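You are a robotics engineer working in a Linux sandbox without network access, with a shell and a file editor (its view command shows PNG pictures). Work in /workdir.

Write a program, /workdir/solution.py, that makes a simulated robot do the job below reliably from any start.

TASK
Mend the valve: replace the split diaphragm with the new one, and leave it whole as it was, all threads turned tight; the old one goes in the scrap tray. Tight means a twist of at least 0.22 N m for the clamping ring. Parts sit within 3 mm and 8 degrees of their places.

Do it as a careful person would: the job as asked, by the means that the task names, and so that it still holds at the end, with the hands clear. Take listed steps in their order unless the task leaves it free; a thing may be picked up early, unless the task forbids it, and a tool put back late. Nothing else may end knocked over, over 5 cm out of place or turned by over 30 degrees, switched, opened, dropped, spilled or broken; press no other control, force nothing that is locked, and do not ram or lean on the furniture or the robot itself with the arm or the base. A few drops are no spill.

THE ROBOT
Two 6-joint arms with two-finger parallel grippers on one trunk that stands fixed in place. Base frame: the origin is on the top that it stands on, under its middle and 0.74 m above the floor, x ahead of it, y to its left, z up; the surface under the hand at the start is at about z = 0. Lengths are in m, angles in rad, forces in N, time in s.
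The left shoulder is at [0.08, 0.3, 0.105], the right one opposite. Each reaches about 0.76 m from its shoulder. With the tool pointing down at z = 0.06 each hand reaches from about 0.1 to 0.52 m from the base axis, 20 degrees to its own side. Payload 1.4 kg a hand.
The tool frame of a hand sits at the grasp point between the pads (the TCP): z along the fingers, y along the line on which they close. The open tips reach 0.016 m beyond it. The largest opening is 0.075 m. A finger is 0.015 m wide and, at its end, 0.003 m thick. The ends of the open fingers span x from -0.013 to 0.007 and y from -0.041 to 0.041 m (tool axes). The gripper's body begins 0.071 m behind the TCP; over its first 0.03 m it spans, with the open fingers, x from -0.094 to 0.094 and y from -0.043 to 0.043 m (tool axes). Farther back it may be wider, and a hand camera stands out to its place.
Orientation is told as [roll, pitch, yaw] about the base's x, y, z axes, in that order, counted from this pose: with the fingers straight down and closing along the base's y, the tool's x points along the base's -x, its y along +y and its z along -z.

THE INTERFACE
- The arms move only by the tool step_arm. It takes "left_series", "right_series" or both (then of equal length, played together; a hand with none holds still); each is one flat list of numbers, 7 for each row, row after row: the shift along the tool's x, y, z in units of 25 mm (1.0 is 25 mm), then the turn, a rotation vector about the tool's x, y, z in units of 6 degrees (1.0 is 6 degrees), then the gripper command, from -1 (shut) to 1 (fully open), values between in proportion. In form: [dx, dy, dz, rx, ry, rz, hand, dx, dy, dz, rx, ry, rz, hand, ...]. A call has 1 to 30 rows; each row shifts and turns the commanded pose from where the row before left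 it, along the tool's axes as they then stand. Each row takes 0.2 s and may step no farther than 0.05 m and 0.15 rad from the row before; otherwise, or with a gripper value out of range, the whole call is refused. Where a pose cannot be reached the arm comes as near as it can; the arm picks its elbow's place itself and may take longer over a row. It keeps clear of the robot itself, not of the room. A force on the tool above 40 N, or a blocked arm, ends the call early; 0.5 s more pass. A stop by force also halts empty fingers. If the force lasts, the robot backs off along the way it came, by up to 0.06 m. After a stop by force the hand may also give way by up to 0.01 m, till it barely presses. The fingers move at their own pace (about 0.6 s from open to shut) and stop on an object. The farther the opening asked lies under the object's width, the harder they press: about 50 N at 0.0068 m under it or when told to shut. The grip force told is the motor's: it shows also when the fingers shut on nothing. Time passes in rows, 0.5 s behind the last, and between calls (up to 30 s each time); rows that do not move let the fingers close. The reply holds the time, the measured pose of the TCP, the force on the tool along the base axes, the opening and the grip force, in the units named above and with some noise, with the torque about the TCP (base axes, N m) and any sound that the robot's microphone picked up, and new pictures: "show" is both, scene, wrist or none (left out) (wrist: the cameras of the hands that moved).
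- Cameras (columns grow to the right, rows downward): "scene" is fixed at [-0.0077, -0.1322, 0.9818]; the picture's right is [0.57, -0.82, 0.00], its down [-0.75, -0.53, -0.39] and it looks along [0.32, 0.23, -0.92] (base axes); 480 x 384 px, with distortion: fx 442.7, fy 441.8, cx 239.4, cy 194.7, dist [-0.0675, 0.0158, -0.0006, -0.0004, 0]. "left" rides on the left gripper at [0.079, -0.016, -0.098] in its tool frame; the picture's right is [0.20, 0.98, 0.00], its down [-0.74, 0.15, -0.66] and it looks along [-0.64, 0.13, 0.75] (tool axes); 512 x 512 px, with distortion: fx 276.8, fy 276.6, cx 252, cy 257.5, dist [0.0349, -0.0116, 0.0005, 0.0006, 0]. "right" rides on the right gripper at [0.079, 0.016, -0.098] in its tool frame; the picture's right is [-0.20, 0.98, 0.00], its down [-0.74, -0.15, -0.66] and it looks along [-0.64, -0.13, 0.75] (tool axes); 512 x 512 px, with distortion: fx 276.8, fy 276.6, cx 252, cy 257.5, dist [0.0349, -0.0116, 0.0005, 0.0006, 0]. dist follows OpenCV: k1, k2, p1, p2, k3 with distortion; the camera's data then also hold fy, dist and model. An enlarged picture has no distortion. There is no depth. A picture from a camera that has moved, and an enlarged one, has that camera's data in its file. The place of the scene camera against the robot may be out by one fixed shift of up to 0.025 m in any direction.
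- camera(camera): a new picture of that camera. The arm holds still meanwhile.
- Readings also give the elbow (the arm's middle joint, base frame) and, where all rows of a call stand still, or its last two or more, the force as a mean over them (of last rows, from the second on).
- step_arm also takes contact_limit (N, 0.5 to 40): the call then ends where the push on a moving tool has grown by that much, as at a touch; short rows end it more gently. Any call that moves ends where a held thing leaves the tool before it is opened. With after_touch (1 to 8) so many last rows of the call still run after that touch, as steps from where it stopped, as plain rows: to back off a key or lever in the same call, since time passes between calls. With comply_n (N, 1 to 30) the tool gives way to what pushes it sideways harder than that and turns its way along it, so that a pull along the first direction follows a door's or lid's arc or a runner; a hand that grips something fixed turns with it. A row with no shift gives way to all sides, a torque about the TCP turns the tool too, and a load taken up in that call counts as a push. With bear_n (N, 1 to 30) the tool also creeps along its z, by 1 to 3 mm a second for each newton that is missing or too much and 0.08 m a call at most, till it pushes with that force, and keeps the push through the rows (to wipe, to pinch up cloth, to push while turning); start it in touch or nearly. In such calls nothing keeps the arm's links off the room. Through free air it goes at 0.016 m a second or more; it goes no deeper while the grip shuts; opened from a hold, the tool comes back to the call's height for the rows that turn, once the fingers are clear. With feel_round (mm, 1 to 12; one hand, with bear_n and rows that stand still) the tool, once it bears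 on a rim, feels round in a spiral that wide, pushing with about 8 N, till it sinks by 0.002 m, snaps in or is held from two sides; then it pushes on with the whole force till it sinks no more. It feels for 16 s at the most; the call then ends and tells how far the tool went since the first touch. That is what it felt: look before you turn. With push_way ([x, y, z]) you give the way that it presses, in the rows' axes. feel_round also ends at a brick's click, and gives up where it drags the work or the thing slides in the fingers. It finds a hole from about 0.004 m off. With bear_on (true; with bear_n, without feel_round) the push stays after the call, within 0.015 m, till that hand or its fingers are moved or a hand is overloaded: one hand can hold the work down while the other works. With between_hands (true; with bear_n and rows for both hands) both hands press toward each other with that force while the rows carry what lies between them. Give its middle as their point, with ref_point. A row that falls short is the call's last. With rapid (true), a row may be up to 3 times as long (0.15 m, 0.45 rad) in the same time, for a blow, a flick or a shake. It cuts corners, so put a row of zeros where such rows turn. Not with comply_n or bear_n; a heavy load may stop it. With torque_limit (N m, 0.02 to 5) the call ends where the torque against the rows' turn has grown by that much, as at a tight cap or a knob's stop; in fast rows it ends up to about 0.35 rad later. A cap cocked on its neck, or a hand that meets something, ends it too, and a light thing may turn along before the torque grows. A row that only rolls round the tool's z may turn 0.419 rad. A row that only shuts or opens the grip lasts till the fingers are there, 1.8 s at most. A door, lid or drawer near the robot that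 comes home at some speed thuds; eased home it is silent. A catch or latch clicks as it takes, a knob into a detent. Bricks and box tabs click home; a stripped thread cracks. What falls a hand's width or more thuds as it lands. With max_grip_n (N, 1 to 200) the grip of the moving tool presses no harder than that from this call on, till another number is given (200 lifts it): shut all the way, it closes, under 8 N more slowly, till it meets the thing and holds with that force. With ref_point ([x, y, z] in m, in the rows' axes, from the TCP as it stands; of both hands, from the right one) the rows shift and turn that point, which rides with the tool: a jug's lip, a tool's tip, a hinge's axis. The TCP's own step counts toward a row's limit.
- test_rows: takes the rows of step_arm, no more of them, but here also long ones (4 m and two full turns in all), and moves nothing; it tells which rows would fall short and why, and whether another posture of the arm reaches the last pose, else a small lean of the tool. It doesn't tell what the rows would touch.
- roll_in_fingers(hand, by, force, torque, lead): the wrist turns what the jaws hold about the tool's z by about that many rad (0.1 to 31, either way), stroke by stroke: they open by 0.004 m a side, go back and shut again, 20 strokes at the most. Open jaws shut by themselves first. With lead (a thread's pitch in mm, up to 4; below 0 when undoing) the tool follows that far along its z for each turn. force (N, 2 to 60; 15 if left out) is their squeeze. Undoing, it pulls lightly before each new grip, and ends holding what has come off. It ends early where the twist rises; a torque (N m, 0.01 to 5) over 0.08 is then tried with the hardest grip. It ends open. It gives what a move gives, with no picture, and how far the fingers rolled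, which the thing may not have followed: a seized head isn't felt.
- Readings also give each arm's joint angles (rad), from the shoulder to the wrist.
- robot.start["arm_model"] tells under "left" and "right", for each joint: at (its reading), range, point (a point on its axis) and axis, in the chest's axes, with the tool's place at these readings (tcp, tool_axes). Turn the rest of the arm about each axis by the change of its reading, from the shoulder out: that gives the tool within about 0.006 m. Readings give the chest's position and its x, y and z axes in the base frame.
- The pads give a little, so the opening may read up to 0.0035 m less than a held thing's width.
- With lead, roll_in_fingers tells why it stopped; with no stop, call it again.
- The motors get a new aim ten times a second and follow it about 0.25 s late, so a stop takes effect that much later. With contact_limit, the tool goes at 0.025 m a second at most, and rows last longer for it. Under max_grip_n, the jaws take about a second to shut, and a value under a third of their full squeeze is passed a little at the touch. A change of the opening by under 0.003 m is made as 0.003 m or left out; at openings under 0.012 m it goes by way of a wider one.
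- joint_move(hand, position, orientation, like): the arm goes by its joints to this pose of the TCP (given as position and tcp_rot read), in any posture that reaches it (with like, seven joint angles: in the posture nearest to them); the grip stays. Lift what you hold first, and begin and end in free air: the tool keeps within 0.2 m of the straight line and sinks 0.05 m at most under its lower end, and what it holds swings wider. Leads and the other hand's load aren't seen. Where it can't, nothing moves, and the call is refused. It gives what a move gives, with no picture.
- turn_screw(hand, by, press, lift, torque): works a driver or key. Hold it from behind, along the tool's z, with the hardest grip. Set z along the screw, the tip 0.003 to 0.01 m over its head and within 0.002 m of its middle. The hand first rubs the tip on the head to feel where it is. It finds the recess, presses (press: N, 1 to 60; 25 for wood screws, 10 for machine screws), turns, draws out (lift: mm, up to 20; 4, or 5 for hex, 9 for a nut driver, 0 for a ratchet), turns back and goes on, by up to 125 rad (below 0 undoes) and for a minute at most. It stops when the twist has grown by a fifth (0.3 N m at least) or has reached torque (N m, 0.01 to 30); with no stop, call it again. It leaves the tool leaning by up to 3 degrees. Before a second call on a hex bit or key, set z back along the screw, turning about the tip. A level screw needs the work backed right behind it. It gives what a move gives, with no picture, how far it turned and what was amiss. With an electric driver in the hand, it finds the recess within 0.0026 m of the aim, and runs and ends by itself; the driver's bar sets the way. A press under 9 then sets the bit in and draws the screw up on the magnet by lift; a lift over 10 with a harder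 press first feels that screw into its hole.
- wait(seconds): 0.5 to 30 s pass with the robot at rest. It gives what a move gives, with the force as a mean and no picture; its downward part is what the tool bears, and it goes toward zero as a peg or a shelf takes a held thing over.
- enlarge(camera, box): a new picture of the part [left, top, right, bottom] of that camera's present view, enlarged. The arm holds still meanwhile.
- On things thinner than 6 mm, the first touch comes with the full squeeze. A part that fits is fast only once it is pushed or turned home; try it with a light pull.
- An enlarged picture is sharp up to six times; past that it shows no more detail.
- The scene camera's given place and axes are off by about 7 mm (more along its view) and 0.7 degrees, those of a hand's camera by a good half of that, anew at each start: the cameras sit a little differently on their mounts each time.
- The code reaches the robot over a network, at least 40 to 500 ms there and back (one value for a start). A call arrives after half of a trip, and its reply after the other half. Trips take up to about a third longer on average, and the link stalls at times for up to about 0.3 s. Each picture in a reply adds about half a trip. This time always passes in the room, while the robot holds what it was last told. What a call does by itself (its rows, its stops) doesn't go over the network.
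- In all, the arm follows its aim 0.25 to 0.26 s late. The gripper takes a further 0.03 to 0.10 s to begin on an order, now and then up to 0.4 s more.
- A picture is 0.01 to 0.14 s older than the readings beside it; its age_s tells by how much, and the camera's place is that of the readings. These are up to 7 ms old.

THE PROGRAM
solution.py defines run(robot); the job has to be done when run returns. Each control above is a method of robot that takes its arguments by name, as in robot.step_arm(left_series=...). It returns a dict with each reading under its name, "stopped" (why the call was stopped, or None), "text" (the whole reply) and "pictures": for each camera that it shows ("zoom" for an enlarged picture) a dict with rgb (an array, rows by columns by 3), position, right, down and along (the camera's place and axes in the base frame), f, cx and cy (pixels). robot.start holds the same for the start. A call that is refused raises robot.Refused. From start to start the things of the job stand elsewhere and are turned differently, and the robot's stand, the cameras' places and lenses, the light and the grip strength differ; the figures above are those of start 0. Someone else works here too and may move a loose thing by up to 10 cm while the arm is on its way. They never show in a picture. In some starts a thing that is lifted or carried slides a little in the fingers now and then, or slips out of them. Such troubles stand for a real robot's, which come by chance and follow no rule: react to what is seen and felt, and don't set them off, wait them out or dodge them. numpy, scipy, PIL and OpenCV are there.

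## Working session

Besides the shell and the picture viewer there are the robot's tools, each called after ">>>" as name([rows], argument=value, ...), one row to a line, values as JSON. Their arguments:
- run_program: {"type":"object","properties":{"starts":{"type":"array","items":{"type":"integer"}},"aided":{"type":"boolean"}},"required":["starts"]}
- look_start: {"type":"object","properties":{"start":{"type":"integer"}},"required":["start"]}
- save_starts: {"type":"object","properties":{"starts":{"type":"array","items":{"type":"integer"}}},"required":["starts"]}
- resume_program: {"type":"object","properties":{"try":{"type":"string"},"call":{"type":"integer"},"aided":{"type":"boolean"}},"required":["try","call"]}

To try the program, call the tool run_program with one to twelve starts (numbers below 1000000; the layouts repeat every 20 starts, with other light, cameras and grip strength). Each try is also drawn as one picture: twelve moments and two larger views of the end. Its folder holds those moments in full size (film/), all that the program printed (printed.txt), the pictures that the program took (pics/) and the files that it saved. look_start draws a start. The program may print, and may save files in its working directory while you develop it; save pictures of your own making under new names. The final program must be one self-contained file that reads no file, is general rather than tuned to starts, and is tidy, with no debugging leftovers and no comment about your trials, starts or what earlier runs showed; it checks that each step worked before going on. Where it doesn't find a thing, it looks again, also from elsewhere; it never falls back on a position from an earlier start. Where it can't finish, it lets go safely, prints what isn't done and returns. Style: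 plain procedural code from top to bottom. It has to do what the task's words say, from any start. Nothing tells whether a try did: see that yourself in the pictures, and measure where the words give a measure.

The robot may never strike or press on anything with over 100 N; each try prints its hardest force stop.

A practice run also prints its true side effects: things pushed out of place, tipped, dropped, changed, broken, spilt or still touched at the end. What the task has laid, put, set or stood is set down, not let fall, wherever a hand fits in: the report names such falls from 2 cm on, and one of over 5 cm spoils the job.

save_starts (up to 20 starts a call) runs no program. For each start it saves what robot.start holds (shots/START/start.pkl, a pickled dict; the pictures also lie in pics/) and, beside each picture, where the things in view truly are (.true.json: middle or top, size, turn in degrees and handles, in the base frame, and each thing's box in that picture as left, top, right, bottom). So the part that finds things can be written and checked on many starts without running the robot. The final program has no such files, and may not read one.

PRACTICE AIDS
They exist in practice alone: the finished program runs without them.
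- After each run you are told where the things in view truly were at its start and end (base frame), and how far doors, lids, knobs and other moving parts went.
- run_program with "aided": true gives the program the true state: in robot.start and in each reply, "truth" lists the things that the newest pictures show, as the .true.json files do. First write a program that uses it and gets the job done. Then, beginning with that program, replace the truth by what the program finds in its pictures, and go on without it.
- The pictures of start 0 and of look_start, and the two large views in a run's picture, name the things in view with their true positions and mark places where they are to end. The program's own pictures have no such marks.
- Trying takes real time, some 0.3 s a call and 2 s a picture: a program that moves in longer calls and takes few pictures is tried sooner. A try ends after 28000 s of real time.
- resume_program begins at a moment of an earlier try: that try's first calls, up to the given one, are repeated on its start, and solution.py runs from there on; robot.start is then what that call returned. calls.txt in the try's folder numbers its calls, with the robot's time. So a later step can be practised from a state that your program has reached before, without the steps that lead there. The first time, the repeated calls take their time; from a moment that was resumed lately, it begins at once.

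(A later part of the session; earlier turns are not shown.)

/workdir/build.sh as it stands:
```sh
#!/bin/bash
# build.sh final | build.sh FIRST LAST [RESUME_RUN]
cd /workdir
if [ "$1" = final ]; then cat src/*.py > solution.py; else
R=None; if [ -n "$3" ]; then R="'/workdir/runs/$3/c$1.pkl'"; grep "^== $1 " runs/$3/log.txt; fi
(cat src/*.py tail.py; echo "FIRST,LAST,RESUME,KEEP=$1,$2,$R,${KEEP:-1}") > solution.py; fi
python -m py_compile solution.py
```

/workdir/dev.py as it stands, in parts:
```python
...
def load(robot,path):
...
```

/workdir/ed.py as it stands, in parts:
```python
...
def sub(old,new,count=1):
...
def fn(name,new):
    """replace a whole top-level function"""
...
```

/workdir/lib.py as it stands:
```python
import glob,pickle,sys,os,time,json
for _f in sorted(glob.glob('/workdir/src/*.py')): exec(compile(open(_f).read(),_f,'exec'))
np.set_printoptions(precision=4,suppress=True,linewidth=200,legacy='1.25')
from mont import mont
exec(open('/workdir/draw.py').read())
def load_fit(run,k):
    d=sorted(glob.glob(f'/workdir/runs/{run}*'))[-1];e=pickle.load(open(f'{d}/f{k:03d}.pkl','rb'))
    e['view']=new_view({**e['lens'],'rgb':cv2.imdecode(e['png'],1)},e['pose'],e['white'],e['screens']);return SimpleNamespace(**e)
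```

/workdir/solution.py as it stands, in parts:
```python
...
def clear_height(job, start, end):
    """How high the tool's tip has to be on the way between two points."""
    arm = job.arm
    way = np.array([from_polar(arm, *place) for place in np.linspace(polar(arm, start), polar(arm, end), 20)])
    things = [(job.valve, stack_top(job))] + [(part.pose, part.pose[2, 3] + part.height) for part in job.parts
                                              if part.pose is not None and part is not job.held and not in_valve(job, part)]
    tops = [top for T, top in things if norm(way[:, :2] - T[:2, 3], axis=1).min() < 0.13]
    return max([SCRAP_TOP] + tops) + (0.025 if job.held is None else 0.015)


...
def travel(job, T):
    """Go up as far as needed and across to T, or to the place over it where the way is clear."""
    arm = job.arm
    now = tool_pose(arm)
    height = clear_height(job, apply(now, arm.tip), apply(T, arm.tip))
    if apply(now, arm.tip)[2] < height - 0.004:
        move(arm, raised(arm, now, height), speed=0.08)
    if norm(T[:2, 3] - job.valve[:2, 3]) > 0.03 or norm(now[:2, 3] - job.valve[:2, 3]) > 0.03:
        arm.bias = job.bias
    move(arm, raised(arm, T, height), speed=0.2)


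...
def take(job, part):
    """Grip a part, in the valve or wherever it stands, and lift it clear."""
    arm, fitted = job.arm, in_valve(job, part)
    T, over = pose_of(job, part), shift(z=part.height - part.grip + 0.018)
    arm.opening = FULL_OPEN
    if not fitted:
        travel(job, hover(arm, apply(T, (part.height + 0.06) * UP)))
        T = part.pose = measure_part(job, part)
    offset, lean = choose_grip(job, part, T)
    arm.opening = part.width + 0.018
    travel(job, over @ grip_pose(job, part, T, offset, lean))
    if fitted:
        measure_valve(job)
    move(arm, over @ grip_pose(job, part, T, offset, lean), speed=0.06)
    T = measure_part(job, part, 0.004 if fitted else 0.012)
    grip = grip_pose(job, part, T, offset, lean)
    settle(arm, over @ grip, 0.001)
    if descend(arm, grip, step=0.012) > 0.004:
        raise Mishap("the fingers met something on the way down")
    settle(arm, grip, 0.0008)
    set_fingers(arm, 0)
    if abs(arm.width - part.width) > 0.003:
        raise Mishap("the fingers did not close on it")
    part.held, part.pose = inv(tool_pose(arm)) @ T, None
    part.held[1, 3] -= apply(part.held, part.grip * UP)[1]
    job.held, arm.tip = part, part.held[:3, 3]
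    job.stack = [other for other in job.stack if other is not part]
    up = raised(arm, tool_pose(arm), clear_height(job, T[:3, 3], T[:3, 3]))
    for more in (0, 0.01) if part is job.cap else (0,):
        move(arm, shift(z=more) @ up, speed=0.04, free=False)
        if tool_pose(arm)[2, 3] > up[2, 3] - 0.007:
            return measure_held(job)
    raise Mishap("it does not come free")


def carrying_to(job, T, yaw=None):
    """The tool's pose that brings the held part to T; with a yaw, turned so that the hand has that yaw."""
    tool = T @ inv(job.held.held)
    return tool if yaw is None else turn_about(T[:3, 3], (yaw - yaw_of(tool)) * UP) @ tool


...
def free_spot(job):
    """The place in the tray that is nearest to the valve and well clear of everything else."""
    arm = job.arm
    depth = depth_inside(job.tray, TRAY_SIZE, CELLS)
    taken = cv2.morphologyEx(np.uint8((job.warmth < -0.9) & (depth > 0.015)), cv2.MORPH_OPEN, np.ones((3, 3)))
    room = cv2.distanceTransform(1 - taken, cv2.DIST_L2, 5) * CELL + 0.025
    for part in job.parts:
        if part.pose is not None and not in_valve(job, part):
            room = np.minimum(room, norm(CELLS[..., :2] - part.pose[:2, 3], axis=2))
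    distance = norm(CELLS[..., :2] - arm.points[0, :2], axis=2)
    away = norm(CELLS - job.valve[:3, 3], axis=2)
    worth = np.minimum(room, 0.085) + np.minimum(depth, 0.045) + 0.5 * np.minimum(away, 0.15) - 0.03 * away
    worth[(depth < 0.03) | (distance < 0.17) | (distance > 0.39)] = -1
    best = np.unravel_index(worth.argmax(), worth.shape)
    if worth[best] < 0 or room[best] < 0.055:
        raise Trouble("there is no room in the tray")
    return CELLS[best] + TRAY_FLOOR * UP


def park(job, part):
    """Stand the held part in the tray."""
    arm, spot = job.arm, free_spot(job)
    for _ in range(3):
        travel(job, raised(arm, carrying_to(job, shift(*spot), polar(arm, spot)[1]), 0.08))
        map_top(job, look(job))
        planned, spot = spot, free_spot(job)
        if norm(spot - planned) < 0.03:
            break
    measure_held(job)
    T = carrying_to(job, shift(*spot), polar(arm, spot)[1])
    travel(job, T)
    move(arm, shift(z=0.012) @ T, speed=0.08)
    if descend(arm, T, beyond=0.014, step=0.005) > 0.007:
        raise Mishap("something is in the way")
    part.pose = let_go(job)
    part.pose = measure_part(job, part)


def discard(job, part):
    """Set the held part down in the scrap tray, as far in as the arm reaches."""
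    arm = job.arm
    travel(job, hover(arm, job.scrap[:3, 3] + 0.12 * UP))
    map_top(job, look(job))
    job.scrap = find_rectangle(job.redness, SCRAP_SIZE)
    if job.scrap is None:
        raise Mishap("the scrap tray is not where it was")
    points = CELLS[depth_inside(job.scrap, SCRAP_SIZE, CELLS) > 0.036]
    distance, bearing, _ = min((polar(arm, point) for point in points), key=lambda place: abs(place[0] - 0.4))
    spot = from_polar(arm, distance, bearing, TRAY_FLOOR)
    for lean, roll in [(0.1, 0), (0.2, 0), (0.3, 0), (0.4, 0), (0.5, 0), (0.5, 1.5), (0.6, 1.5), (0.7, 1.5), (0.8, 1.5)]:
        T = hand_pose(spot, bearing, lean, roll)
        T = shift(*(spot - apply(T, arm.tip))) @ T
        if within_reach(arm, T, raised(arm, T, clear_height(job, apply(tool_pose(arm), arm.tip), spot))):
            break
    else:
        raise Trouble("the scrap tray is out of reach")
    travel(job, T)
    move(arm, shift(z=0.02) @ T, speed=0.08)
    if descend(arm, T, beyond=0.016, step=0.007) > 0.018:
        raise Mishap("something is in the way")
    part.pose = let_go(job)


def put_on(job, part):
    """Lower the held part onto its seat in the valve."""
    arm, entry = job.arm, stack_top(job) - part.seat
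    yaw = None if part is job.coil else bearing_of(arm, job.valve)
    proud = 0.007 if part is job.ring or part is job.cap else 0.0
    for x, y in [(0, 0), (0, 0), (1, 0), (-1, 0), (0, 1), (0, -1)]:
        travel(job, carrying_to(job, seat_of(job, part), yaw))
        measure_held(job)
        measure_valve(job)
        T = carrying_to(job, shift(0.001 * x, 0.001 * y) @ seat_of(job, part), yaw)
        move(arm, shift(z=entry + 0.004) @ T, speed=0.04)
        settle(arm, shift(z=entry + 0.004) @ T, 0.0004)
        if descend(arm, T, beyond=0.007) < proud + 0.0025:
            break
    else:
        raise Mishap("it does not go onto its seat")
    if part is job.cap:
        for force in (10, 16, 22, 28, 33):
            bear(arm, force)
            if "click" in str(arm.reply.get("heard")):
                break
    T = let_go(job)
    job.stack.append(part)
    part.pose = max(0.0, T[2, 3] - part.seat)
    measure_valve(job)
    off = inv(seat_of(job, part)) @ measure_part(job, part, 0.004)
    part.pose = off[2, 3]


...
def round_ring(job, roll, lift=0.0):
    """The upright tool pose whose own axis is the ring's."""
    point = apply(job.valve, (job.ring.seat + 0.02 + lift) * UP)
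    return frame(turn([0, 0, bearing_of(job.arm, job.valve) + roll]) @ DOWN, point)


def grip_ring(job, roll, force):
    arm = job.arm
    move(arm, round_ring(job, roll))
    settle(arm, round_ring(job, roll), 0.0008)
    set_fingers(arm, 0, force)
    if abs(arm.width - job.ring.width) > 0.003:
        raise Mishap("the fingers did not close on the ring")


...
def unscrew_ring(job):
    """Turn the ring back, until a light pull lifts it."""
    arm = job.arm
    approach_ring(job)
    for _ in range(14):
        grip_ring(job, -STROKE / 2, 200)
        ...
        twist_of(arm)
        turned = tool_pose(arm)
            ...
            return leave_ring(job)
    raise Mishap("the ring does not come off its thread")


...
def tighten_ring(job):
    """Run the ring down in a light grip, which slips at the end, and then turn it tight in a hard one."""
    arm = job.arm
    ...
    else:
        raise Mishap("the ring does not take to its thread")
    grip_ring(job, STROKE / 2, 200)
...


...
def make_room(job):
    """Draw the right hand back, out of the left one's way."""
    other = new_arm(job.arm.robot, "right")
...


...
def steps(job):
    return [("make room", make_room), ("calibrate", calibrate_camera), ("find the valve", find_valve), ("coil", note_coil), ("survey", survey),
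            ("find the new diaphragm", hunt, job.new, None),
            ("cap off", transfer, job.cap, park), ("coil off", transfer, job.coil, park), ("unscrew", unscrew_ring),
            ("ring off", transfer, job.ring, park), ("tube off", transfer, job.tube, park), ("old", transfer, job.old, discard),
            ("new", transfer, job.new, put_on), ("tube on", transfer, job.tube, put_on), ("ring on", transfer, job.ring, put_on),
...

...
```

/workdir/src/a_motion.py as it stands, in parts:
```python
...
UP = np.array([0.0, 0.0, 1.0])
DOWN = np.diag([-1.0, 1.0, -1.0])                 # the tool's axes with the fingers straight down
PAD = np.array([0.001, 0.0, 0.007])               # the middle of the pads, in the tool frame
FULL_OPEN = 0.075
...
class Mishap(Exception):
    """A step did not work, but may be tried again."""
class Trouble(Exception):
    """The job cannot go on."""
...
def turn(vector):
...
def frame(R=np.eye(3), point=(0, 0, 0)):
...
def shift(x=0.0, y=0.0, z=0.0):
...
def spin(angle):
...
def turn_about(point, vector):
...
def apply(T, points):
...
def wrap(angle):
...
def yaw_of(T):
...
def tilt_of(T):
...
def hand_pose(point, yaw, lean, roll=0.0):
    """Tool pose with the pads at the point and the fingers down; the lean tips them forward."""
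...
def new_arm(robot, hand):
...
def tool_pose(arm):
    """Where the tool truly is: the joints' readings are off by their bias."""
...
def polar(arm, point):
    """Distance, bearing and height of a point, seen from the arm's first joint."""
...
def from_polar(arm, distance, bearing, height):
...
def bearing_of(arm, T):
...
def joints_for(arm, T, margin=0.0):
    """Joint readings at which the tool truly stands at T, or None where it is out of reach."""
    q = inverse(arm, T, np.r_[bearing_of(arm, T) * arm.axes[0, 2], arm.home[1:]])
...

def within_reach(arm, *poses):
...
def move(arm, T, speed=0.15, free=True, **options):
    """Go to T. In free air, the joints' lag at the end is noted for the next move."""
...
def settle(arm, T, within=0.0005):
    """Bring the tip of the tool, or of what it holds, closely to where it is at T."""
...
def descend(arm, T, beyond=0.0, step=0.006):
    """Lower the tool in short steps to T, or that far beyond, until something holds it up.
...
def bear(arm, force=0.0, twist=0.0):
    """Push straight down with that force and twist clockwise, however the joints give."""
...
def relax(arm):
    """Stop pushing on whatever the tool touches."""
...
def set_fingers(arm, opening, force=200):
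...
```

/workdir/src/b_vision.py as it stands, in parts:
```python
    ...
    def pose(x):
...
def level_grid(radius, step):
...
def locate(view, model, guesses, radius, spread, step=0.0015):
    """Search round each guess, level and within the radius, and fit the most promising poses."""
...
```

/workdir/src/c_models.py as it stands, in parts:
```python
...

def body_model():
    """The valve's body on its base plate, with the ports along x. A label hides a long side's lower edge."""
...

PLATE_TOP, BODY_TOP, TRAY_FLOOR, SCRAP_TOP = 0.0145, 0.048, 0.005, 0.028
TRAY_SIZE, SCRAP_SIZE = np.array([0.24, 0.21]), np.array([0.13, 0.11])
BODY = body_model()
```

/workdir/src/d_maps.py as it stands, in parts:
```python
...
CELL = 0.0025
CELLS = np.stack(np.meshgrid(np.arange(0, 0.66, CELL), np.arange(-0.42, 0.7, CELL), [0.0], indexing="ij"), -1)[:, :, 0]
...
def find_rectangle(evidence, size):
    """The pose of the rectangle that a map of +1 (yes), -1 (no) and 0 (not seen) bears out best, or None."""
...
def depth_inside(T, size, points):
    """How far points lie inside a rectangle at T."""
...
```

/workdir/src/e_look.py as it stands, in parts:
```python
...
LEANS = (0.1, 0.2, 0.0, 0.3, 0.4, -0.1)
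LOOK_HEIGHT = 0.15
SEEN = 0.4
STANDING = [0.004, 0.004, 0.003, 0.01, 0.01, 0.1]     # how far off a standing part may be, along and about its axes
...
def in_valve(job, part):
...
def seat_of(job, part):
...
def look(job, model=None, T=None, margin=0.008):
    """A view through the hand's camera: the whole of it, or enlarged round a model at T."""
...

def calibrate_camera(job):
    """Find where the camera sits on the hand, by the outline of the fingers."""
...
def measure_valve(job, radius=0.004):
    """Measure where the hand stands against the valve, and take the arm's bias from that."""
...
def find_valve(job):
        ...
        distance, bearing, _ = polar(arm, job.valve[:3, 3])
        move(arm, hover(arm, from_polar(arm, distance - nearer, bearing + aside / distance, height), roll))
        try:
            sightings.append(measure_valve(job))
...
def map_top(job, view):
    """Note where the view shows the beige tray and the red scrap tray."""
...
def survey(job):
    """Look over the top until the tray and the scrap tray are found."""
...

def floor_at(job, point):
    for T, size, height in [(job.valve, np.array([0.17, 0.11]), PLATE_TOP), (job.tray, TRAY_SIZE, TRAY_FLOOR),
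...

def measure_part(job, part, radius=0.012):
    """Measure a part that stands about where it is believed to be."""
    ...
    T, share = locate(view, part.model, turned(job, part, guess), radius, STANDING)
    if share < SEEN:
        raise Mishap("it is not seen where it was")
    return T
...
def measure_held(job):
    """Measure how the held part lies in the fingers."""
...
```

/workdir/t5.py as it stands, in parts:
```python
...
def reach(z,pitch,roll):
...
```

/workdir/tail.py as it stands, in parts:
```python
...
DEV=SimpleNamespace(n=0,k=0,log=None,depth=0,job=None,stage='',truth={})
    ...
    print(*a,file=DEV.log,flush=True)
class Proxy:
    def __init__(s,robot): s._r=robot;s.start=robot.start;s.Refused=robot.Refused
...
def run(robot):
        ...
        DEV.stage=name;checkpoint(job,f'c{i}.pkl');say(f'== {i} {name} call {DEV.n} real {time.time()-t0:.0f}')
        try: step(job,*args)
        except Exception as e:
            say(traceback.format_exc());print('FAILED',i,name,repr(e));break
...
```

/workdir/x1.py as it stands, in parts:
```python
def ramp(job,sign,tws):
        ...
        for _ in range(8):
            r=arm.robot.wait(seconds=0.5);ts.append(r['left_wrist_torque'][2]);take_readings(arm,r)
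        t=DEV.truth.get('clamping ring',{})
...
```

View /workdir/v/a.png

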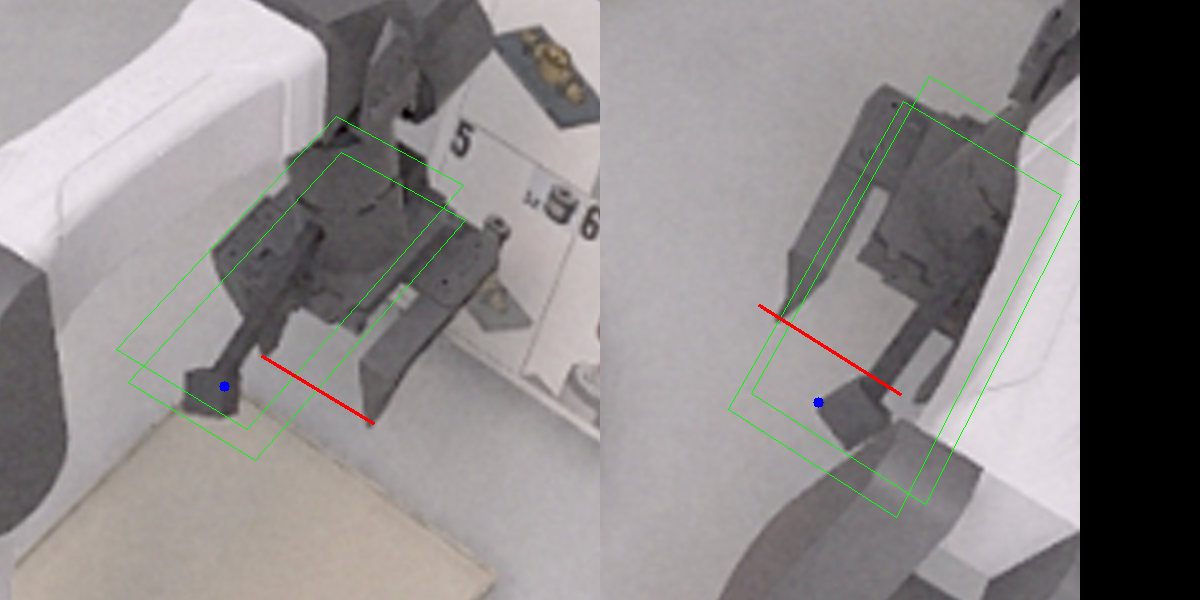

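```bash
cd /workdir && cp -r src src_024 && cat > src/f_job.py <<'EOF'
# ---------------------------------------------------------------- carrying

def stack_top(job, but=None):
    return max([BODY_TOP] + [part.seat + part.height for part in job.stack if part is not but])


def obstacles(job, but=None):
    """Upright posts that stand for the things on the top: x, y, radius and height of each."""
    posts = [[*job.valve[:2, 3], 0.026, stack_top(job)]]
    posts += [[*apply(job.valve, [x, 0, 0])[:2], 0.02, 0.041] for x in (-0.052, -0.038, 0.038, 0.052)]
    posts += [[*part.pose[:2, 3], part.radius, part.pose[2, 3] + part.height] for part in loose_parts(job) if part is not but]
    for T, size, _, rim in platforms(job):
        posts += [[x, y, 0.003, rim] for x, y, _ in CELLS[np.abs(depth_inside(T, size, CELLS) - 0.003) < CELL / 4]]
    return np.array(posts)


def clearance(job, part, T):
    """How far the hand at T, opened for the part, keeps from the top and the other things."""
    points, posts = apply(T, hand_points(part.width + 0.018)), obstacles(job, part)
    beside = norm(points[:, None, :2] - posts[:, :2], axis=2) - posts[:, 2]
    return np.maximum(beside, points[:, 2:] - posts[:, 3]).min()


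def clear_height(job, start, end):
    """How high the tool's tip has to be on the way between two points."""
    arm, posts = job.arm, obstacles(job)
    way = np.array([from_polar(arm, *place) for place in np.linspace(polar(arm, start), polar(arm, end), 20)])
    near = norm(way[:, None, :2] - posts[:, :2], axis=2).min(0) < 0.13
    return max(SCRAP_TOP, *posts[near, 3], 0) + (0.025 if job.held is None else 0.015)


def raised(arm, T, height):
    return shift(z=max(0, height - apply(T, arm.tip)[2])) @ T


def travel(job, T):
    """Go up as far as needed and across to T, or to the place over it where the way is clear."""
    arm = job.arm
    now = tool_pose(arm)
    height = clear_height(job, apply(now, arm.tip), apply(T, arm.tip))
    if apply(now, arm.tip)[2] < height - 0.004:
        move(arm, reachable(arm, raised(arm, now, height)), speed=0.08)
    if not (over_valve(job, T) and over_valve(job, now)):
        arm.bias = job.bias
    move(arm, reachable(arm, raised(arm, T, height)), speed=0.2)


def grip_pose(job, part, T, offset, lean):
    """The tool's pose for a part at T. The coil is taken across its lug."""
    yaw = yaw_of(T) + np.pi / 2 if part is job.coil else bearing_of(job.arm, T)
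    return hand_pose(apply(T, part.grip * UP), yaw + offset, lean)


def choose_grip(job, part, T):
    """A turn and a lean of the hand with which it gets at the part at T, and if may be in the valve too."""
    arm, seat, options = job.arm, seat_of(job, part), []
    over_seat = shift(z=stack_top(job, part) + 0.02 - part.seat) @ seat
    offsets = np.array([0, -1, 1, -2, 2, -3, 3]) * 0.1
    for offset in [*offsets, *(offsets + np.pi)] if part is job.coil else [*offsets, *(offsets[1:] * 5)]:
        for lean in LEANS:
            grip = grip_pose(job, part, T, offset, lean)
            if within_reach(arm, grip, shift(z=0.06) @ grip):
                room = 0.006 if in_valve(job, part) else min(0.006, clearance(job, part, grip))
                fits = within_reach(arm, *[grip_pose(job, part, place, offset * (part is job.coil), lean) for place in (seat, over_seat)])
                if fits and room == 0.006:
                    return offset, lean
                options.append((room + 0.003 * fits, -len(options), offset, lean))
    if not options:
        raise Mishap("it is out of reach")
    return max(options)[2:]


def take(job, part):
    """Grip a part, in the valve or wherever it stands, and lift it clear."""
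    arm = job.arm
    T, over = find(job, part), shift(z=part.height - part.grip + 0.018)
    fitted = in_valve(job, part)
    offset, lean = choose_grip(job, part, T)
    arm.opening = part.width + 0.018
    travel(job, over @ grip_pose(job, part, T, offset, lean))
    if fitted:
        measure_valve(job)
    move(arm, over @ grip_pose(job, part, T, offset, lean), speed=0.06)
    T = measure_part(job, part)
    grip = grip_pose(job, part, T, offset, lean)
    settle(arm, over @ grip, 0.001)
    if descend(arm, grip, step=0.012) > 0.004:
        raise Mishap("the fingers met something on the way down")
    settle(arm, grip, 0.0008)
    set_fingers(arm, 0)
    if not holds(arm, part):
        raise Mishap("the fingers did not close on it")
    part.held = inv(tool_pose(arm)) @ T
    part.held[1, 3] -= apply(part.held, part.grip * UP)[1]
    up = shift(z=max(0.025, stack_top(job, part) + 0.015 - T[2, 3] if fitted else 0)) @ tool_pose(arm)
    for more in (0, 0.01, 0.02) if part is job.cap else (0,):
        move(arm, shift(z=more) @ up, speed=0.04, free=False)
        if tool_pose(arm)[2, 3] > up[2, 3] - 0.007:
            break
    else:
        raise Mishap("it does not come free")
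    job.held, arm.tip = part, part.held[:3, 3]
    job.stack = [other for other in job.stack if other is not part]
    measure_held(job)


def holds(arm, part):
    return abs(arm.width - part.width) < 0.003


def carrying_to(job, T, yaw=None):
    """The tool's pose that brings the held part to T; with a yaw, turned so that the hand has that yaw."""
    tool = T @ inv(job.held.held)
    return tool if yaw is None else turn_about(T[:3, 3], (yaw - yaw_of(tool)) * UP) @ tool


def let_go(job):
    """Open the fingers round the held part and draw them up."""
    arm, part = job.arm, job.held
    relax(arm)
    T = pose_of(job, part)
    part.pose, job.held, arm.tip = shift(*T[:3, 3]) @ spin(yaw_of(T)), None, PAD
    if over_valve(job, T):
        job.stack.append(part)
    set_fingers(arm, part.width + 0.016)
    move(arm, reachable(arm, shift(z=part.height - part.grip + 0.02) @ tool_pose(arm)), speed=0.06)


def free_spot(job):
    """The place in the tray that is nearest to the valve and well clear of everything else."""
    arm = job.arm
    depth = depth_inside(job.tray, TRAY_SIZE, CELLS)
    taken = cv2.morphologyEx(np.uint8((job.warmth < -0.9) & (depth > 0.015)), cv2.MORPH_OPEN, np.ones((3, 3)))
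    room = cv2.distanceTransform(1 - taken, cv2.DIST_L2, 5) * CELL + 0.025
    for part in loose_parts(job):
        room = np.minimum(room, norm(CELLS[..., :2] - part.pose[:2, 3], axis=2))
    distance = norm(CELLS[..., :2] - arm.points[0, :2], axis=2)
    away = norm(CELLS - job.valve[:3, 3], axis=2)
    worth = np.minimum(room, 0.085) + np.minimum(depth, 0.045) + 0.5 * np.minimum(away, 0.15) - 0.03 * away
    worth[(depth < 0.03) | (distance < 0.17) | (distance > 0.39)] = -1
    best = np.unravel_index(worth.argmax(), worth.shape)
    if worth[best] < 0 or room[best] < 0.055:
        raise Mishap("there is no room in the tray")
    return CELLS[best] + TRAY_FLOOR * UP


def parking_pose(job, spot):
    """The tool's pose that stands the held part on the spot; the coil's lug is turned outward as far as may be."""
    arm, part = job.arm, job.held
    bearing = polar(arm, spot)[1]
    roll = wrap(yaw_of(inv(part.held)) - yaw_of(inv(hand_pose([0, 0, 0], np.pi / 2, 0)))) if part is job.coil else 0.0
    return carrying_to(job, shift(*spot), bearing + np.clip(roll, -1.6, 1.6))


def park(job, part):
    """Stand the held part in the tray."""
    arm, spot = job.arm, free_spot(job)
    for _ in range(3):
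        travel(job, raised(arm, parking_pose(job, spot), 0.08))
        map_top(job, look(job))
        planned, spot = spot, free_spot(job)
        if norm(spot - planned) < 0.03:
            break
    measure_held(job)
    T = parking_pose(job, spot)
    travel(job, T)
    move(arm, shift(z=0.012) @ T, speed=0.08)
    if descend(arm, T, beyond=0.014, step=0.005) > 0.007:
        raise Mishap("something is in the way")
    let_go(job)
    measure_part(job, part)


def discard(job, part):
    """Set the held part down in the scrap tray, as far in as the arm reaches."""
    arm = job.arm
    travel(job, hover(arm, job.scrap[:3, 3] + 0.1 * UP))
    map_top(job, look(job))
    scrap = find_rectangle(job.redness, SCRAP_SIZE)
    if scrap is None:
        survey(job)
        raise Mishap("the scrap tray was not where it had been")
    job.scrap = scrap
    points = CELLS[depth_inside(job.scrap, SCRAP_SIZE, CELLS) > 0.036]
    distance, bearing, _ = min((polar(arm, point) for point in points), key=lambda place: abs(place[0] - 0.4))
    spot = from_polar(arm, distance, bearing, TRAY_FLOOR)
    for lean, roll in [(0.1, 0), (0.2, 0), (0.3, 0), (0.4, 0), (0.5, 0), (0.5, 1.5), (0.6, 1.5), (0.7, 1.5), (0.8, 1.5)]:
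        T = hand_pose(spot, bearing, lean, roll)
        T = shift(*(spot - apply(T, arm.tip))) @ T
        if within_reach(arm, T, shift(z=0.04) @ T):
            break
    else:
        raise Trouble("the scrap tray is out of reach")
    travel(job, T)
    move(arm, shift(z=0.02) @ T, speed=0.08)
    if descend(arm, T, beyond=0.016, step=0.007) > 0.018:
        raise Mishap("something is in the way")
    let_go(job)


def put_on(job, part):
    """Lower the held part onto its seat in the valve."""
    arm, entry = job.arm, shift(z=stack_top(job) - part.seat + 0.004)
    yaw = None if part is job.coil else bearing_of(arm, job.valve)
    proud = 0.007 if part is job.ring or part is job.cap else 0.0
    if not within_reach(arm, carrying_to(job, seat_of(job, part), yaw), carrying_to(job, entry @ seat_of(job, part), yaw)):
        park(job, part)
        raise Mishap("it has to be taken in another grip")
    for x, y in [(0, 0), (0, 0), (1, 0), (-1, 0), (0, 1), (0, -1)]:
        travel(job, carrying_to(job, seat_of(job, part), yaw))
        measure_held(job)
        measure_valve(job)
        T = carrying_to(job, shift(0.001 * x, 0.001 * y) @ seat_of(job, part), yaw)
        move(arm, entry @ T, speed=0.04)
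        settle(arm, entry @ T, 0.0005)
        if descend(arm, T, beyond=0.007) < proud + 0.003:
            break
    else:
        raise Mishap("it does not go onto its seat")
    if part is job.cap:
        press_home(arm)
    let_go(job)
    check_seated(job, part, 0.007 if part is job.ring else 0.0)


def press_home(arm):
    for force in (10, 15, 20, 25, 30):
        bear(arm, force)
        if "snap" in str(arm.reply.get("heard")):
            return
    print("The cap was pressed with 30 N, but no snap was heard.")


def check_seated(job, part, proud=0.0):
    measure_valve(job)
    off = inv(seat_of(job, part)) @ measure_part(job, part)
    if norm(off[:2, 3]) > 0.0025 or off[2, 3] > proud + 0.003 or tilt_of(off) > 0.1 or part is job.coil and abs(yaw_of(off)) > 0.09:
        raise Mishap("it does not sit in its place")


def transfer(job, part, deliver):
    if job.held is not part:
        take(job, part)
    deliver(job, part)


# ---------------------------------------------------------------- the ring's thread

STROKE = 2.8
TIGHT = 0.22


def round_ring(job, roll):
    """The upright tool pose whose own axis is the ring's."""
    point = apply(job.valve, (job.ring.seat + 0.02) * UP)
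    return frame(turn([0, 0, bearing_of(job.arm, job.valve) + roll]) @ DOWN, point)


def approach_ring(job):
    arm = job.arm
    arm.opening = job.ring.width + 0.014
    travel(job, hover(arm, apply(job.valve, 0.13 * UP)))
    measure_valve(job)
    move(arm, hover(arm, apply(job.valve, 0.085 * UP)), speed=0.06)
    measure_valve(job)
    if descend(arm, round_ring(job, 0), step=0.012) > 0.004:
        raise Mishap("the fingers met something on the way down")


def grip_ring(job, roll, force):
    arm = job.arm
    move(arm, round_ring(job, roll))
    settle(arm, round_ring(job, roll), 0.0008)
    set_fingers(arm, 0, force)
    if not holds(arm, job.ring):
        raise Mishap("the fingers did not close on the ring")


def release_ring(job):
    relax(job.arm)
    set_fingers(job.arm, job.ring.width + 0.014)


def leave_ring(job):
    arm = job.arm
    move(arm, round_ring(job, 0))
    move(arm, hover(arm, apply(job.valve, 0.085 * UP)), speed=0.06)


def twist_of(arm):
    """The twist with which the hand turns what it holds clockwise, as a mean of several readings."""
    replies = [arm.reply] + [arm.robot.wait(seconds=0.5) for _ in range(3)]
    return np.mean([reply[arm.hand + "_wrist_torque"][2] for reply in replies])


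def unscrew_ring(job):
    """Turn the ring back, until a light pull lifts it."""
    arm = job.arm
    approach_ring(job)
    for _ in range(14):
        grip_ring(job, -STROKE / 2, 200)
        move(arm, shift(z=0.002) @ tool_pose(arm) @ spin(-STROKE), free=False)
        turned = tool_pose(arm)
        move(arm, shift(z=0.0075) @ turned, speed=0.03, free=False)
        free = tool_pose(arm)[2, 3] - turned[2, 3] > 0.003
        if free:
            descend(arm, turned, beyond=0.008, step=0.005)
        release_ring(job)
        if free:
            return leave_ring(job)
    raise Mishap("the ring does not come off its thread")


def tighten_ring(job):
    """Run the ring down in a light grip, which slips at the end, and then turn it tight in a hard one."""
    arm = job.arm
    approach_ring(job)
    move(arm, round_ring(job, -0.5))
    friction = twist_of(arm)
    for _ in range(14):
        grip_ring(job, STROKE / 2, 15)
        move(arm, shift(z=-0.004) @ tool_pose(arm) @ spin(STROKE), free=False)
        seated = twist_of(arm) > friction + 0.09
        release_ring(job)
        if seated:
            break
    else:
        raise Mishap("the ring does not take to its thread")
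    grip_ring(job, STROKE / 2, 200)
    for twist in np.arange(0.3, 0.9, 0.03):
        bear(arm, twist=twist)
        reached = twist_of(arm) - friction
        if reached > 1.5 * TIGHT:
            break
    release_ring(job)
    leave_ring(job)
    if reached < 1.2 * TIGHT:
        raise Mishap("the ring does not get tight")
    check_seated(job, job.ring)
    print(f"The ring was turned tight with {reached:.2f} N m.")


# ---------------------------------------------------------------- the job

def make_room(job):
    """Draw the right hand back, out of the left one's way."""
    other = new_arm(job.arm.robot, "right")
    move(other, hand_pose([0.25, -0.46, 0.125], -0.7, 0.1), speed=0.2)


def note_coil(job):
    """Note which way the coil is turned, to put it back the same way."""
    job.coil.yaw = yaw_of(inv(job.valve) @ find(job, job.coil))


def check_all(job):
    """Look the mended valve over, and draw the hand back."""
    arm = job.arm
    travel(job, hover(arm, apply(job.valve, LOOK_HEIGHT * UP)))
    for part in (job.coil, job.cap):
        check_seated(job, part)
    travel(job, hover(arm, from_polar(arm, 0.3, 0.2, LOOK_HEIGHT)))


def recover(job):
    """After a mishap: note a part that has slipped out, let go of what is not lifted, and get clear."""
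    arm, part = job.arm, job.held
    relax(arm)
    if part is not None and not holds(arm, part):
        T = pose_of(job, part)
        part.pose, job.held, arm.tip = shift(*T[:2, 3], floor_at(job, T[:3, 3])) @ spin(yaw_of(T)), None, PAD
    if job.held is None and arm.opening == 0:
        set_fingers(arm, arm.width + 0.016)
    if job.valve is not None:
        travel(job, tool_pose(arm))


def attempt(job, title, step, *arguments):
    """Do a step, and do it again after a mishap."""
    for count in range(6):
        try:
            if count:
                recover(job)
            return step(job, *arguments)
        except Mishap as mishap:
            print(f"{title}: {mishap}")
    raise Trouble("it went wrong too often")


def steps(job):
    return [("make room", make_room), ("calibrate", calibrate_camera), ("find the valve", find_valve), ("coil", note_coil), ("survey", survey),
            ("find the new diaphragm", find, job.new),
            ("cap off", transfer, job.cap, park), ("coil off", transfer, job.coil, park), ("unscrew", unscrew_ring),
            ("ring off", transfer, job.ring, park), ("tube off", transfer, job.tube, park), ("old", transfer, job.old, discard),
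            ("new", transfer, job.new, put_on), ("tube on", transfer, job.tube, put_on), ("ring on", transfer, job.ring, put_on),
            ("tighten", tighten_ring), ("coil on", transfer, job.coil, put_on), ("cap on", transfer, job.cap, put_on), ("check", check_all)]
EOF
cat > /tmp/e.py <<'EOF'
from ed import *
sub('''def body_model():''','''def hand_points(width):
    """Points on the outside of the fingers, the gripper's body and the camera, in the tool frame."""
    sections = [(-0.013, 0.003, 0.016), (-0.018, 0.006, 0.0), (-0.025, 0.008, -0.014), (-0.038, 0.016, -0.032),
                (-0.052, 0.023, -0.051), (-0.07, 0.04, -0.075)]
    fingers = [[x, side * (width / 2 + y), z] for back, y, z in sections for x in np.linspace(back, 0.007, 4) for side in (1, -1)]
    body = [[x, y, -0.071] for x in np.linspace(-0.094, 0.01, 5) for y in np.linspace(-0.043, 0.043, 4)]
    return np.array(fingers + body + [[x, y, -0.085] for x in (0.065, 0.09, 0.115) for y in (-0.04, -0.016, 0.006)])


def body_model():''')
sub('''PLATE_TOP, BODY_TOP, TRAY_FLOOR, SCRAP_TOP = 0.0145, 0.048, 0.005, 0.028
TRAY_SIZE, SCRAP_SIZE = np.array([0.24, 0.21]), np.array([0.13, 0.11])''','''PLATE_TOP, BODY_TOP, TRAY_FLOOR, TRAY_TOP, SCRAP_TOP = 0.0145, 0.048, 0.004, 0.012, 0.028
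PLATE_SIZE, TRAY_SIZE, SCRAP_SIZE = np.array([[0.17, 0.11], [0.24, 0.21], [0.13, 0.11]])''')
fn('pose_of','''
def over_valve(job, T):
    return norm(T[:2, 3] - job.valve[:2, 3]) < 0.02


def loose_parts(job):
    return [part for part in job.parts if part.pose is not None and part is not job.held and not in_valve(job, part)]


def pose_of(job, part):
    """Where the part is believed to be, or None."""
    if part is job.held:
        return tool_pose(job.arm) @ part.held
    if in_valve(job, part) and job.valve is not None:
        return seat_of(job, part) @ shift(z=0.0 if part.pose is None else part.pose[2, 3] - part.seat)
    return part.pose
''')
fn('hover','''
def hover(arm, point):
    """A pose within reach that has the pads at the point, or as near to it as may be."""
    distance, bearing, height = polar(arm, point)
    for back in np.arange(0, 0.4, 0.02) * np.sign(distance - 0.25):
        for lean in LEANS:
            T = hand_pose(from_polar(arm, distance - back, bearing, height), bearing, lean)
            if within_reach(arm, T):
                return T
    raise Mishap("there is no place to look from")


def reachable(arm, T):
    """The pose T, leaned about the tool's tip as little as it takes to be within reach."""
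    tip = apply(T, arm.tip)
    across = turn(polar(arm, tip)[1] * UP)[:, 1]
    for lean in (0, 0.05, -0.05, 0.1, -0.1, 0.2, -0.2, 0.3, -0.3):
        leaned = turn_about(tip, -lean * across) @ T
        if joints_for(arm, leaned, 0.01) is not None:
            return leaned
    raise Mishap("a pose is out of reach")
''')
sub('''        move(arm, hover(arm, from_polar(arm, distance - nearer, bearing + aside / distance, height), roll))
''','''        T = hover(arm, from_polar(arm, distance - nearer, bearing + aside / distance, height))
        move(arm, reachable(arm, T @ turn_about(PAD, -roll * UP)))
''')
fn('floor_at','''
def platforms(job):
    """Pose, size, floor height and rim height of the valve's base plate and of the trays."""
    known = [(job.valve, PLATE_SIZE, PLATE_TOP, PLATE_TOP), (job.tray, TRAY_SIZE, TRAY_FLOOR, TRAY_TOP),
             (job.scrap, SCRAP_SIZE, TRAY_FLOOR, SCRAP_TOP)]
    return [platform for platform in known if platform[0] is not None]


def floor_at(job, point):
    return max([0.0] + [floor for T, size, floor, _ in platforms(job) if depth_inside(T, size, point) > 0])
''')
fn('measure_part','''
def measure_part(job, part):
    """Measure a part that stands about where it is believed to be."""
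    guess, radius = pose_of(job, part), 0.004 if in_valve(job, part) else 0.012
    guesses = [shift(z=z) @ guess for z in ((0, 0.004) if in_valve(job, part) else (0,))]
    view = look(job, part.model, guess, radius + 0.01)
    T, share = locate(view, part.model, [T for guess in guesses for T in turned(job, part, guess)], radius, STANDING)
    if share < SEEN:
        raise Mishap("it is not seen where it was")
    part.pose = T
    return T
''')
fn('hunt','''
def hunt(job, part):
    """Look for a part from several places round where it was last, or round the tray."""
    arm, middle = job.arm, (job.tray if part.pose is None else part.pose)[:3, 3] * [1, 1, 0]
    distance, bearing, _ = polar(arm, middle)
    job.stack = [other for other in job.stack if other is not part]
    others = np.array([job.valve[:2, 3]] + [other.pose[:2, 3] for other in loose_parts(job) if other is not part])
    places = [shift(*point[:2], floor_at(job, point)) for point in middle + level_grid(0.15, 0.02)
              if norm(point[:2] - others, axis=1).min() > 0.02]
    places += [shift(z=z) @ seat_of(job, part) for z in (0, 0.005)]
    for nearer, aside in [(0.03, 0), (0.09, 0.08), (0.09, -0.08), (-0.05, 0.08), (-0.05, -0.08), (0.13, 0)]:
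        travel(job, hover(arm, from_polar(arm, max(0.1, distance - nearer), bearing + aside / distance, LOOK_HEIGHT)))
        guesses = [T for place in places for T in turned(job, part, place, 4)]
        T, share = locate(look(job, part.model), part.model, guesses, 0.01, STANDING, 0.002)
        if share > 0.7:
            part.pose = T
            job.stack += [part] * bool(over_valve(job, T))
            return
    raise Trouble(f"the {part.name} was not found")


def find(job, part):
    """Go over a part and measure it, and hunt for it where it is not where it was."""
    arm = job.arm
    arm.opening = FULL_OPEN
    for _ in range(3):
        if pose_of(job, part) is not None:
            fitted = in_valve(job, part)
            travel(job, hover(arm, apply(pose_of(job, part), (part.height + (0.03 if fitted else 0.06)) * UP)))
            if fitted:
                measure_valve(job)
            try:
                return measure_part(job, part)
            except Mishap as mishap:
                print(f"{part.name}: {mishap}")
        hunt(job, part)
    raise Trouble(f"the {part.name} could not be measured")
''')
sub('''    if share < SEEN:
        raise Mishap("it is not seen in the fingers")''','''    if share < SEEN or not holds(arm, part):
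        raise Mishap("it is not seen in the fingers")''')
sub('''        try: step(job,*args)
''','''        try: attempt(job,name,step,*args)
''')
sub('''class Proxy:''','''_print=print
def print(*a,**k):
    if 'file' not in k: _print('  PRINT',DEV.n,*a,file=DEV.log,flush=True)
    _print(*a,**k)
class Proxy:''')
EOF
PYTHONPATH=. python /tmp/e.py && cat > /tmp/t.py <<'EOF'
import sys;sys.path.insert(0,'/workdir')
from lib import *
job=pickle.load(open('/workdir/runs/024_start0/c17.pkl','rb'))[2]
part=job.coil;job.held=part
for off in (0,.3,np.pi,np.pi-.3):
  for lean in (0,.3):
    T=shift(.3,.3,0)@spin(1.0);part.held=inv(grip_pose(job,part,T,off,lean))@T
    spot=np.array([.3,.3,.004]);P=parking_pose(job,spot)
    print(off,lean,'hand roll',wrap(yaw_of(P)-polar(job.arm,spot)[1]),'std roll after',wrap(yaw_of(P@part.held)+np.pi/2-polar(job.arm,spot)[1]))
t=time.time();print(obstacles(job).shape,time.time()-t)
EOF
python /tmp/t.py
```

```text
0 0 hand roll 0.0 std roll after 0.0
0 0.3 hand roll 0.0 std roll after 0.0
0.3 0 hand roll 0.2999999999999998 std roll after 0.0
0.3 0.3 hand roll 0.2999999999999998 std roll after 0.0
3.141592653589793 0 hand roll 1.6000000000000005 std roll after -1.5415926535897928
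3.141592653589793 0.3 hand roll -1.6 std roll after 1.5415926535897935
2.8415926535897933 0 hand roll 1.5999999999999996 std roll after -1.2415926535897934
2.8415926535897933 0.3 hand roll 1.5999999999999996 std roll after -1.2415926535897934
(376, 4) 0.02598094940185547
```

```bash
cd /workdir && ./build.sh 0 99
```

```text
(no output)
```

>>> run_program(starts=[1,2,3,4], aided=true)

```text
start 1: the program ran to its end; ended at 1032 s after 552 calls; force stops 0; side effects: none; picture: runs/027_start1/film.png
truly, at the start (base frame, m): returned valve body middle [0.281, 0.124, 0.024], turned -76.0 degrees; new diaphragm middle [0.325, 0.375, 0.019], turned 85.0 degrees; solenoid coil middle [0.284, 0.125, 0.077], turned -76.0 degrees; clamping ring middle [0.281, 0.124, 0.049], turned -76.0 degrees; coil cap middle [0.281, 0.124, 0.104], turned -76.0 degrees; scrap tray top [0.339, -0.08, 0.004], turned -82.0 degrees; valve repair tray middle [0.303, 0.4, 0.006], turned -78.0 degrees; scrap tray middle [0.339, -0.08, 0.014], turned -82.0 degrees; solenoid valve leaflet middle [0.579, 0.09, 0.133], turned -80.0 degrees
truly, at the end (base frame, m): returned valve body middle [0.281, 0.124, 0.024], turned -76.0 degrees; solenoid coil middle [0.285, 0.125, 0.077], turned -77.0 degrees; clamping ring middle [0.281, 0.124, 0.049], turned -66.0 degrees; coil cap middle [0.281, 0.124, 0.104], turned -77.0 degrees; split diaphragm middle [0.322, -0.057, 0.018], turned -91.0 degrees; scrap tray top [0.339, -0.08, 0.004], turned -82.0 degrees; valve repair tray middle [0.303, 0.4, 0.006], turned -78.0 degrees; solenoid valve leaflet middle [0.579, 0.09, 0.133], turned -80.0 degrees; scrap tray middle [0.339, -0.08, 0.014], turned -82.0 degrees
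coil off: the fingers did not close on it
The ring was turned tight with 0.38 N m.
The cap was pressed with 30 N, but no snap was heard.
calls 552 real 615

start 2: the program ran to its end; ended at 259 s after 137 calls; force stops 0; side effects: none; picture: runs/027_start2/film.png
truly, at the start (base frame, m): returned valve body middle [0.223, 0.108, 0.024], turned -63.0 degrees; new diaphragm middle [0.285, 0.361, 0.019], turned 56.0 degrees; solenoid coil middle [0.226, 0.11, 0.077], turned -63.0 degrees; clamping ring middle [0.223, 0.108, 0.049], turned -63.0 degrees; coil cap middle [0.223, 0.108, 0.104], turned -63.0 degrees; scrap tray top [0.369, -0.112, 0.004], turned -109.0 degrees; valve repair tray middle [0.317, 0.378, 0.006], turned -98.0 degrees; solenoid valve leaflet middle [0.587, 0.232, 0.133], turned -95.0 degrees; scrap tray middle [0.369, -0.112, 0.014], turned -109.0 degrees
truly, at the end (base frame, m): returned valve body middle [0.223, 0.108, 0.024], turned -63.0 degrees; new diaphragm middle [0.285, 0.361, 0.019], turned 56.0 degrees; core tube middle [0.223, 0.108, 0.077], turned -63.0 degrees; solenoid coil middle [0.383, 0.35, 0.023], turned -126.0 degrees; clamping ring middle [0.223, 0.108, 0.049], turned -63.0 degrees; coil cap middle [0.349, 0.3, 0.012], turned -13.0 degrees; valve repair tray middle [0.317, 0.378, 0.006], turned -98.0 degrees; solenoid valve leaflet middle [0.587, 0.232, 0.133], turned -95.0 degrees; scrap tray middle [0.369, -0.112, 0.014], turned -109.0 degrees
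coil off: a pose is out of reach
coil off: stopped in row 6 (left hand): the held thing left the tool; the commanded pose is now the measured one
coil off: stopped in row 6 (left hand): the held thing left the tool; the commanded pose is now the measured one
coil: it is not seen where it was
FAILED 7 coil off Trouble('the coil was not found')
calls 137 real 163

start 3: the program ran to its end; ended at 1182 s after 581 calls; force stops 0; side effects: sv ring is still touched; picture: runs/027_start3/film.png
truly, at the start (base frame, m): returned valve body middle [0.291, 0.114, 0.024], turned -105.0 degrees; new diaphragm middle [0.309, 0.26, 0.019], turned -44.0 degrees; solenoid coil middle [0.295, 0.113, 0.077], turned -105.0 degrees; clamping ring middle [0.291, 0.114, 0.049], turned -105.0 degrees; coil cap middle [0.291, 0.114, 0.104], turned -105.0 degrees; scrap tray top [0.334, -0.111, 0.004], turned -91.0 degrees; valve repair tray middle [0.337, 0.356, 0.006], turned -92.0 degrees; scrap tray middle [0.334, -0.111, 0.014], turned -91.0 degrees; solenoid valve leaflet middle [0.609, 0.058, 0.133], turned -89.0 degrees
truly, at the end (base frame, m): returned valve body middle [0.291, 0.114, 0.024], turned -105.0 degrees; core tube middle [0.291, 0.114, 0.077], turned -106.0 degrees; solenoid coil middle [0.29, 0.345, 0.024], turned -53.0 degrees; clamping ring middle [0.291, 0.114, 0.049], turned -93.0 degrees; coil cap middle [0.394, 0.283, 0.012], turned -68.0 degrees; split diaphragm middle [0.32, -0.088, 0.018], turned -120.0 degrees; scrap tray top [0.334, -0.111, 0.004], turned -91.0 degrees; scrap tray middle [0.334, -0.111, 0.014], turned -91.0 degrees; valve repair tray middle [0.337, 0.356, 0.006], turned -92.0 degrees; solenoid valve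 leaflet middle [0.609, 0.058, 0.133], turned -89.0 degrees
tighten: it does not sit in its place
tighten: stopped in row 21 (left hand): the held thing left the tool; the commanded pose is now the measured one
tighten: stopped in row 19 (left hand): the held thing left the tool; the commanded pose is now the measured one
tighten: stopped in row 19 (left hand): the held thing left the tool; the commanded pose is now the measured one
tighten: stopped in row 22 (left hand): the held thing left the tool; the commanded pose is now the measured one
tighten: stopped in row 21 (left hand): the held thing left the tool; the commanded pose is now the measured one
FAILED 15 tighten Trouble('it went wrong too often')
calls 581 real 649

start 4: the program ran to its end; ended at 1278 s after 709 calls; force stops 0; side effects: none; picture: runs/027_start4/film.png
truly, at the start (base frame, m): returned valve body middle [0.343, 0.201, 0.024], turned -115.0 degrees; new diaphragm middle [0.32, 0.403, 0.019], turned 50.0 degrees; solenoid coil middle [0.347, 0.199, 0.077], turned -115.0 degrees; clamping ring middle [0.343, 0.201, 0.049], turned -115.0 degrees; coil cap middle [0.343, 0.201, 0.104], turned -115.0 degrees; scrap tray top [0.361, -0.027, 0.004], turned -58.0 degrees; valve repair tray middle [0.342, 0.496, 0.006], turned -104.0 degrees; solenoid valve leaflet middle [0.626, 0.174, 0.133], turned -89.0 degrees; scrap tray middle [0.361, -0.027, 0.014], turned -58.0 degrees
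truly, at the end (base frame, m): returned valve body middle [0.343, 0.201, 0.024], turned -115.0 degrees; solenoid coil middle [0.347, 0.202, 0.077], turned -81.0 degrees; clamping ring middle [0.343, 0.201, 0.049], turned -94.0 degrees; coil cap middle [0.344, 0.201, 0.104], turned -116.0 degrees; split diaphragm middle [0.332, -0.012, 0.018], turned -145.0 degrees; scrap tray top [0.361, -0.027, 0.004], turned -58.0 degrees; valve repair tray middle [0.342, 0.496, 0.006], turned -104.0 degrees; solenoid valve leaflet middle [0.626, 0.174, 0.133], turned -89.0 degrees; scrap tray middle [0.361, -0.027, 0.014], turned -58.0 degrees
ring off: something is in the way
ring on: the fingers met something on the way down
ring on: it does not sit in its place
The ring was turned tight with 0.43 N m.
coil on: it does not sit in its place
coil on: a pose is out of reach
coil on: a pose is out of reach
coil on: a pose is out of reach
calls 709 real 711
```

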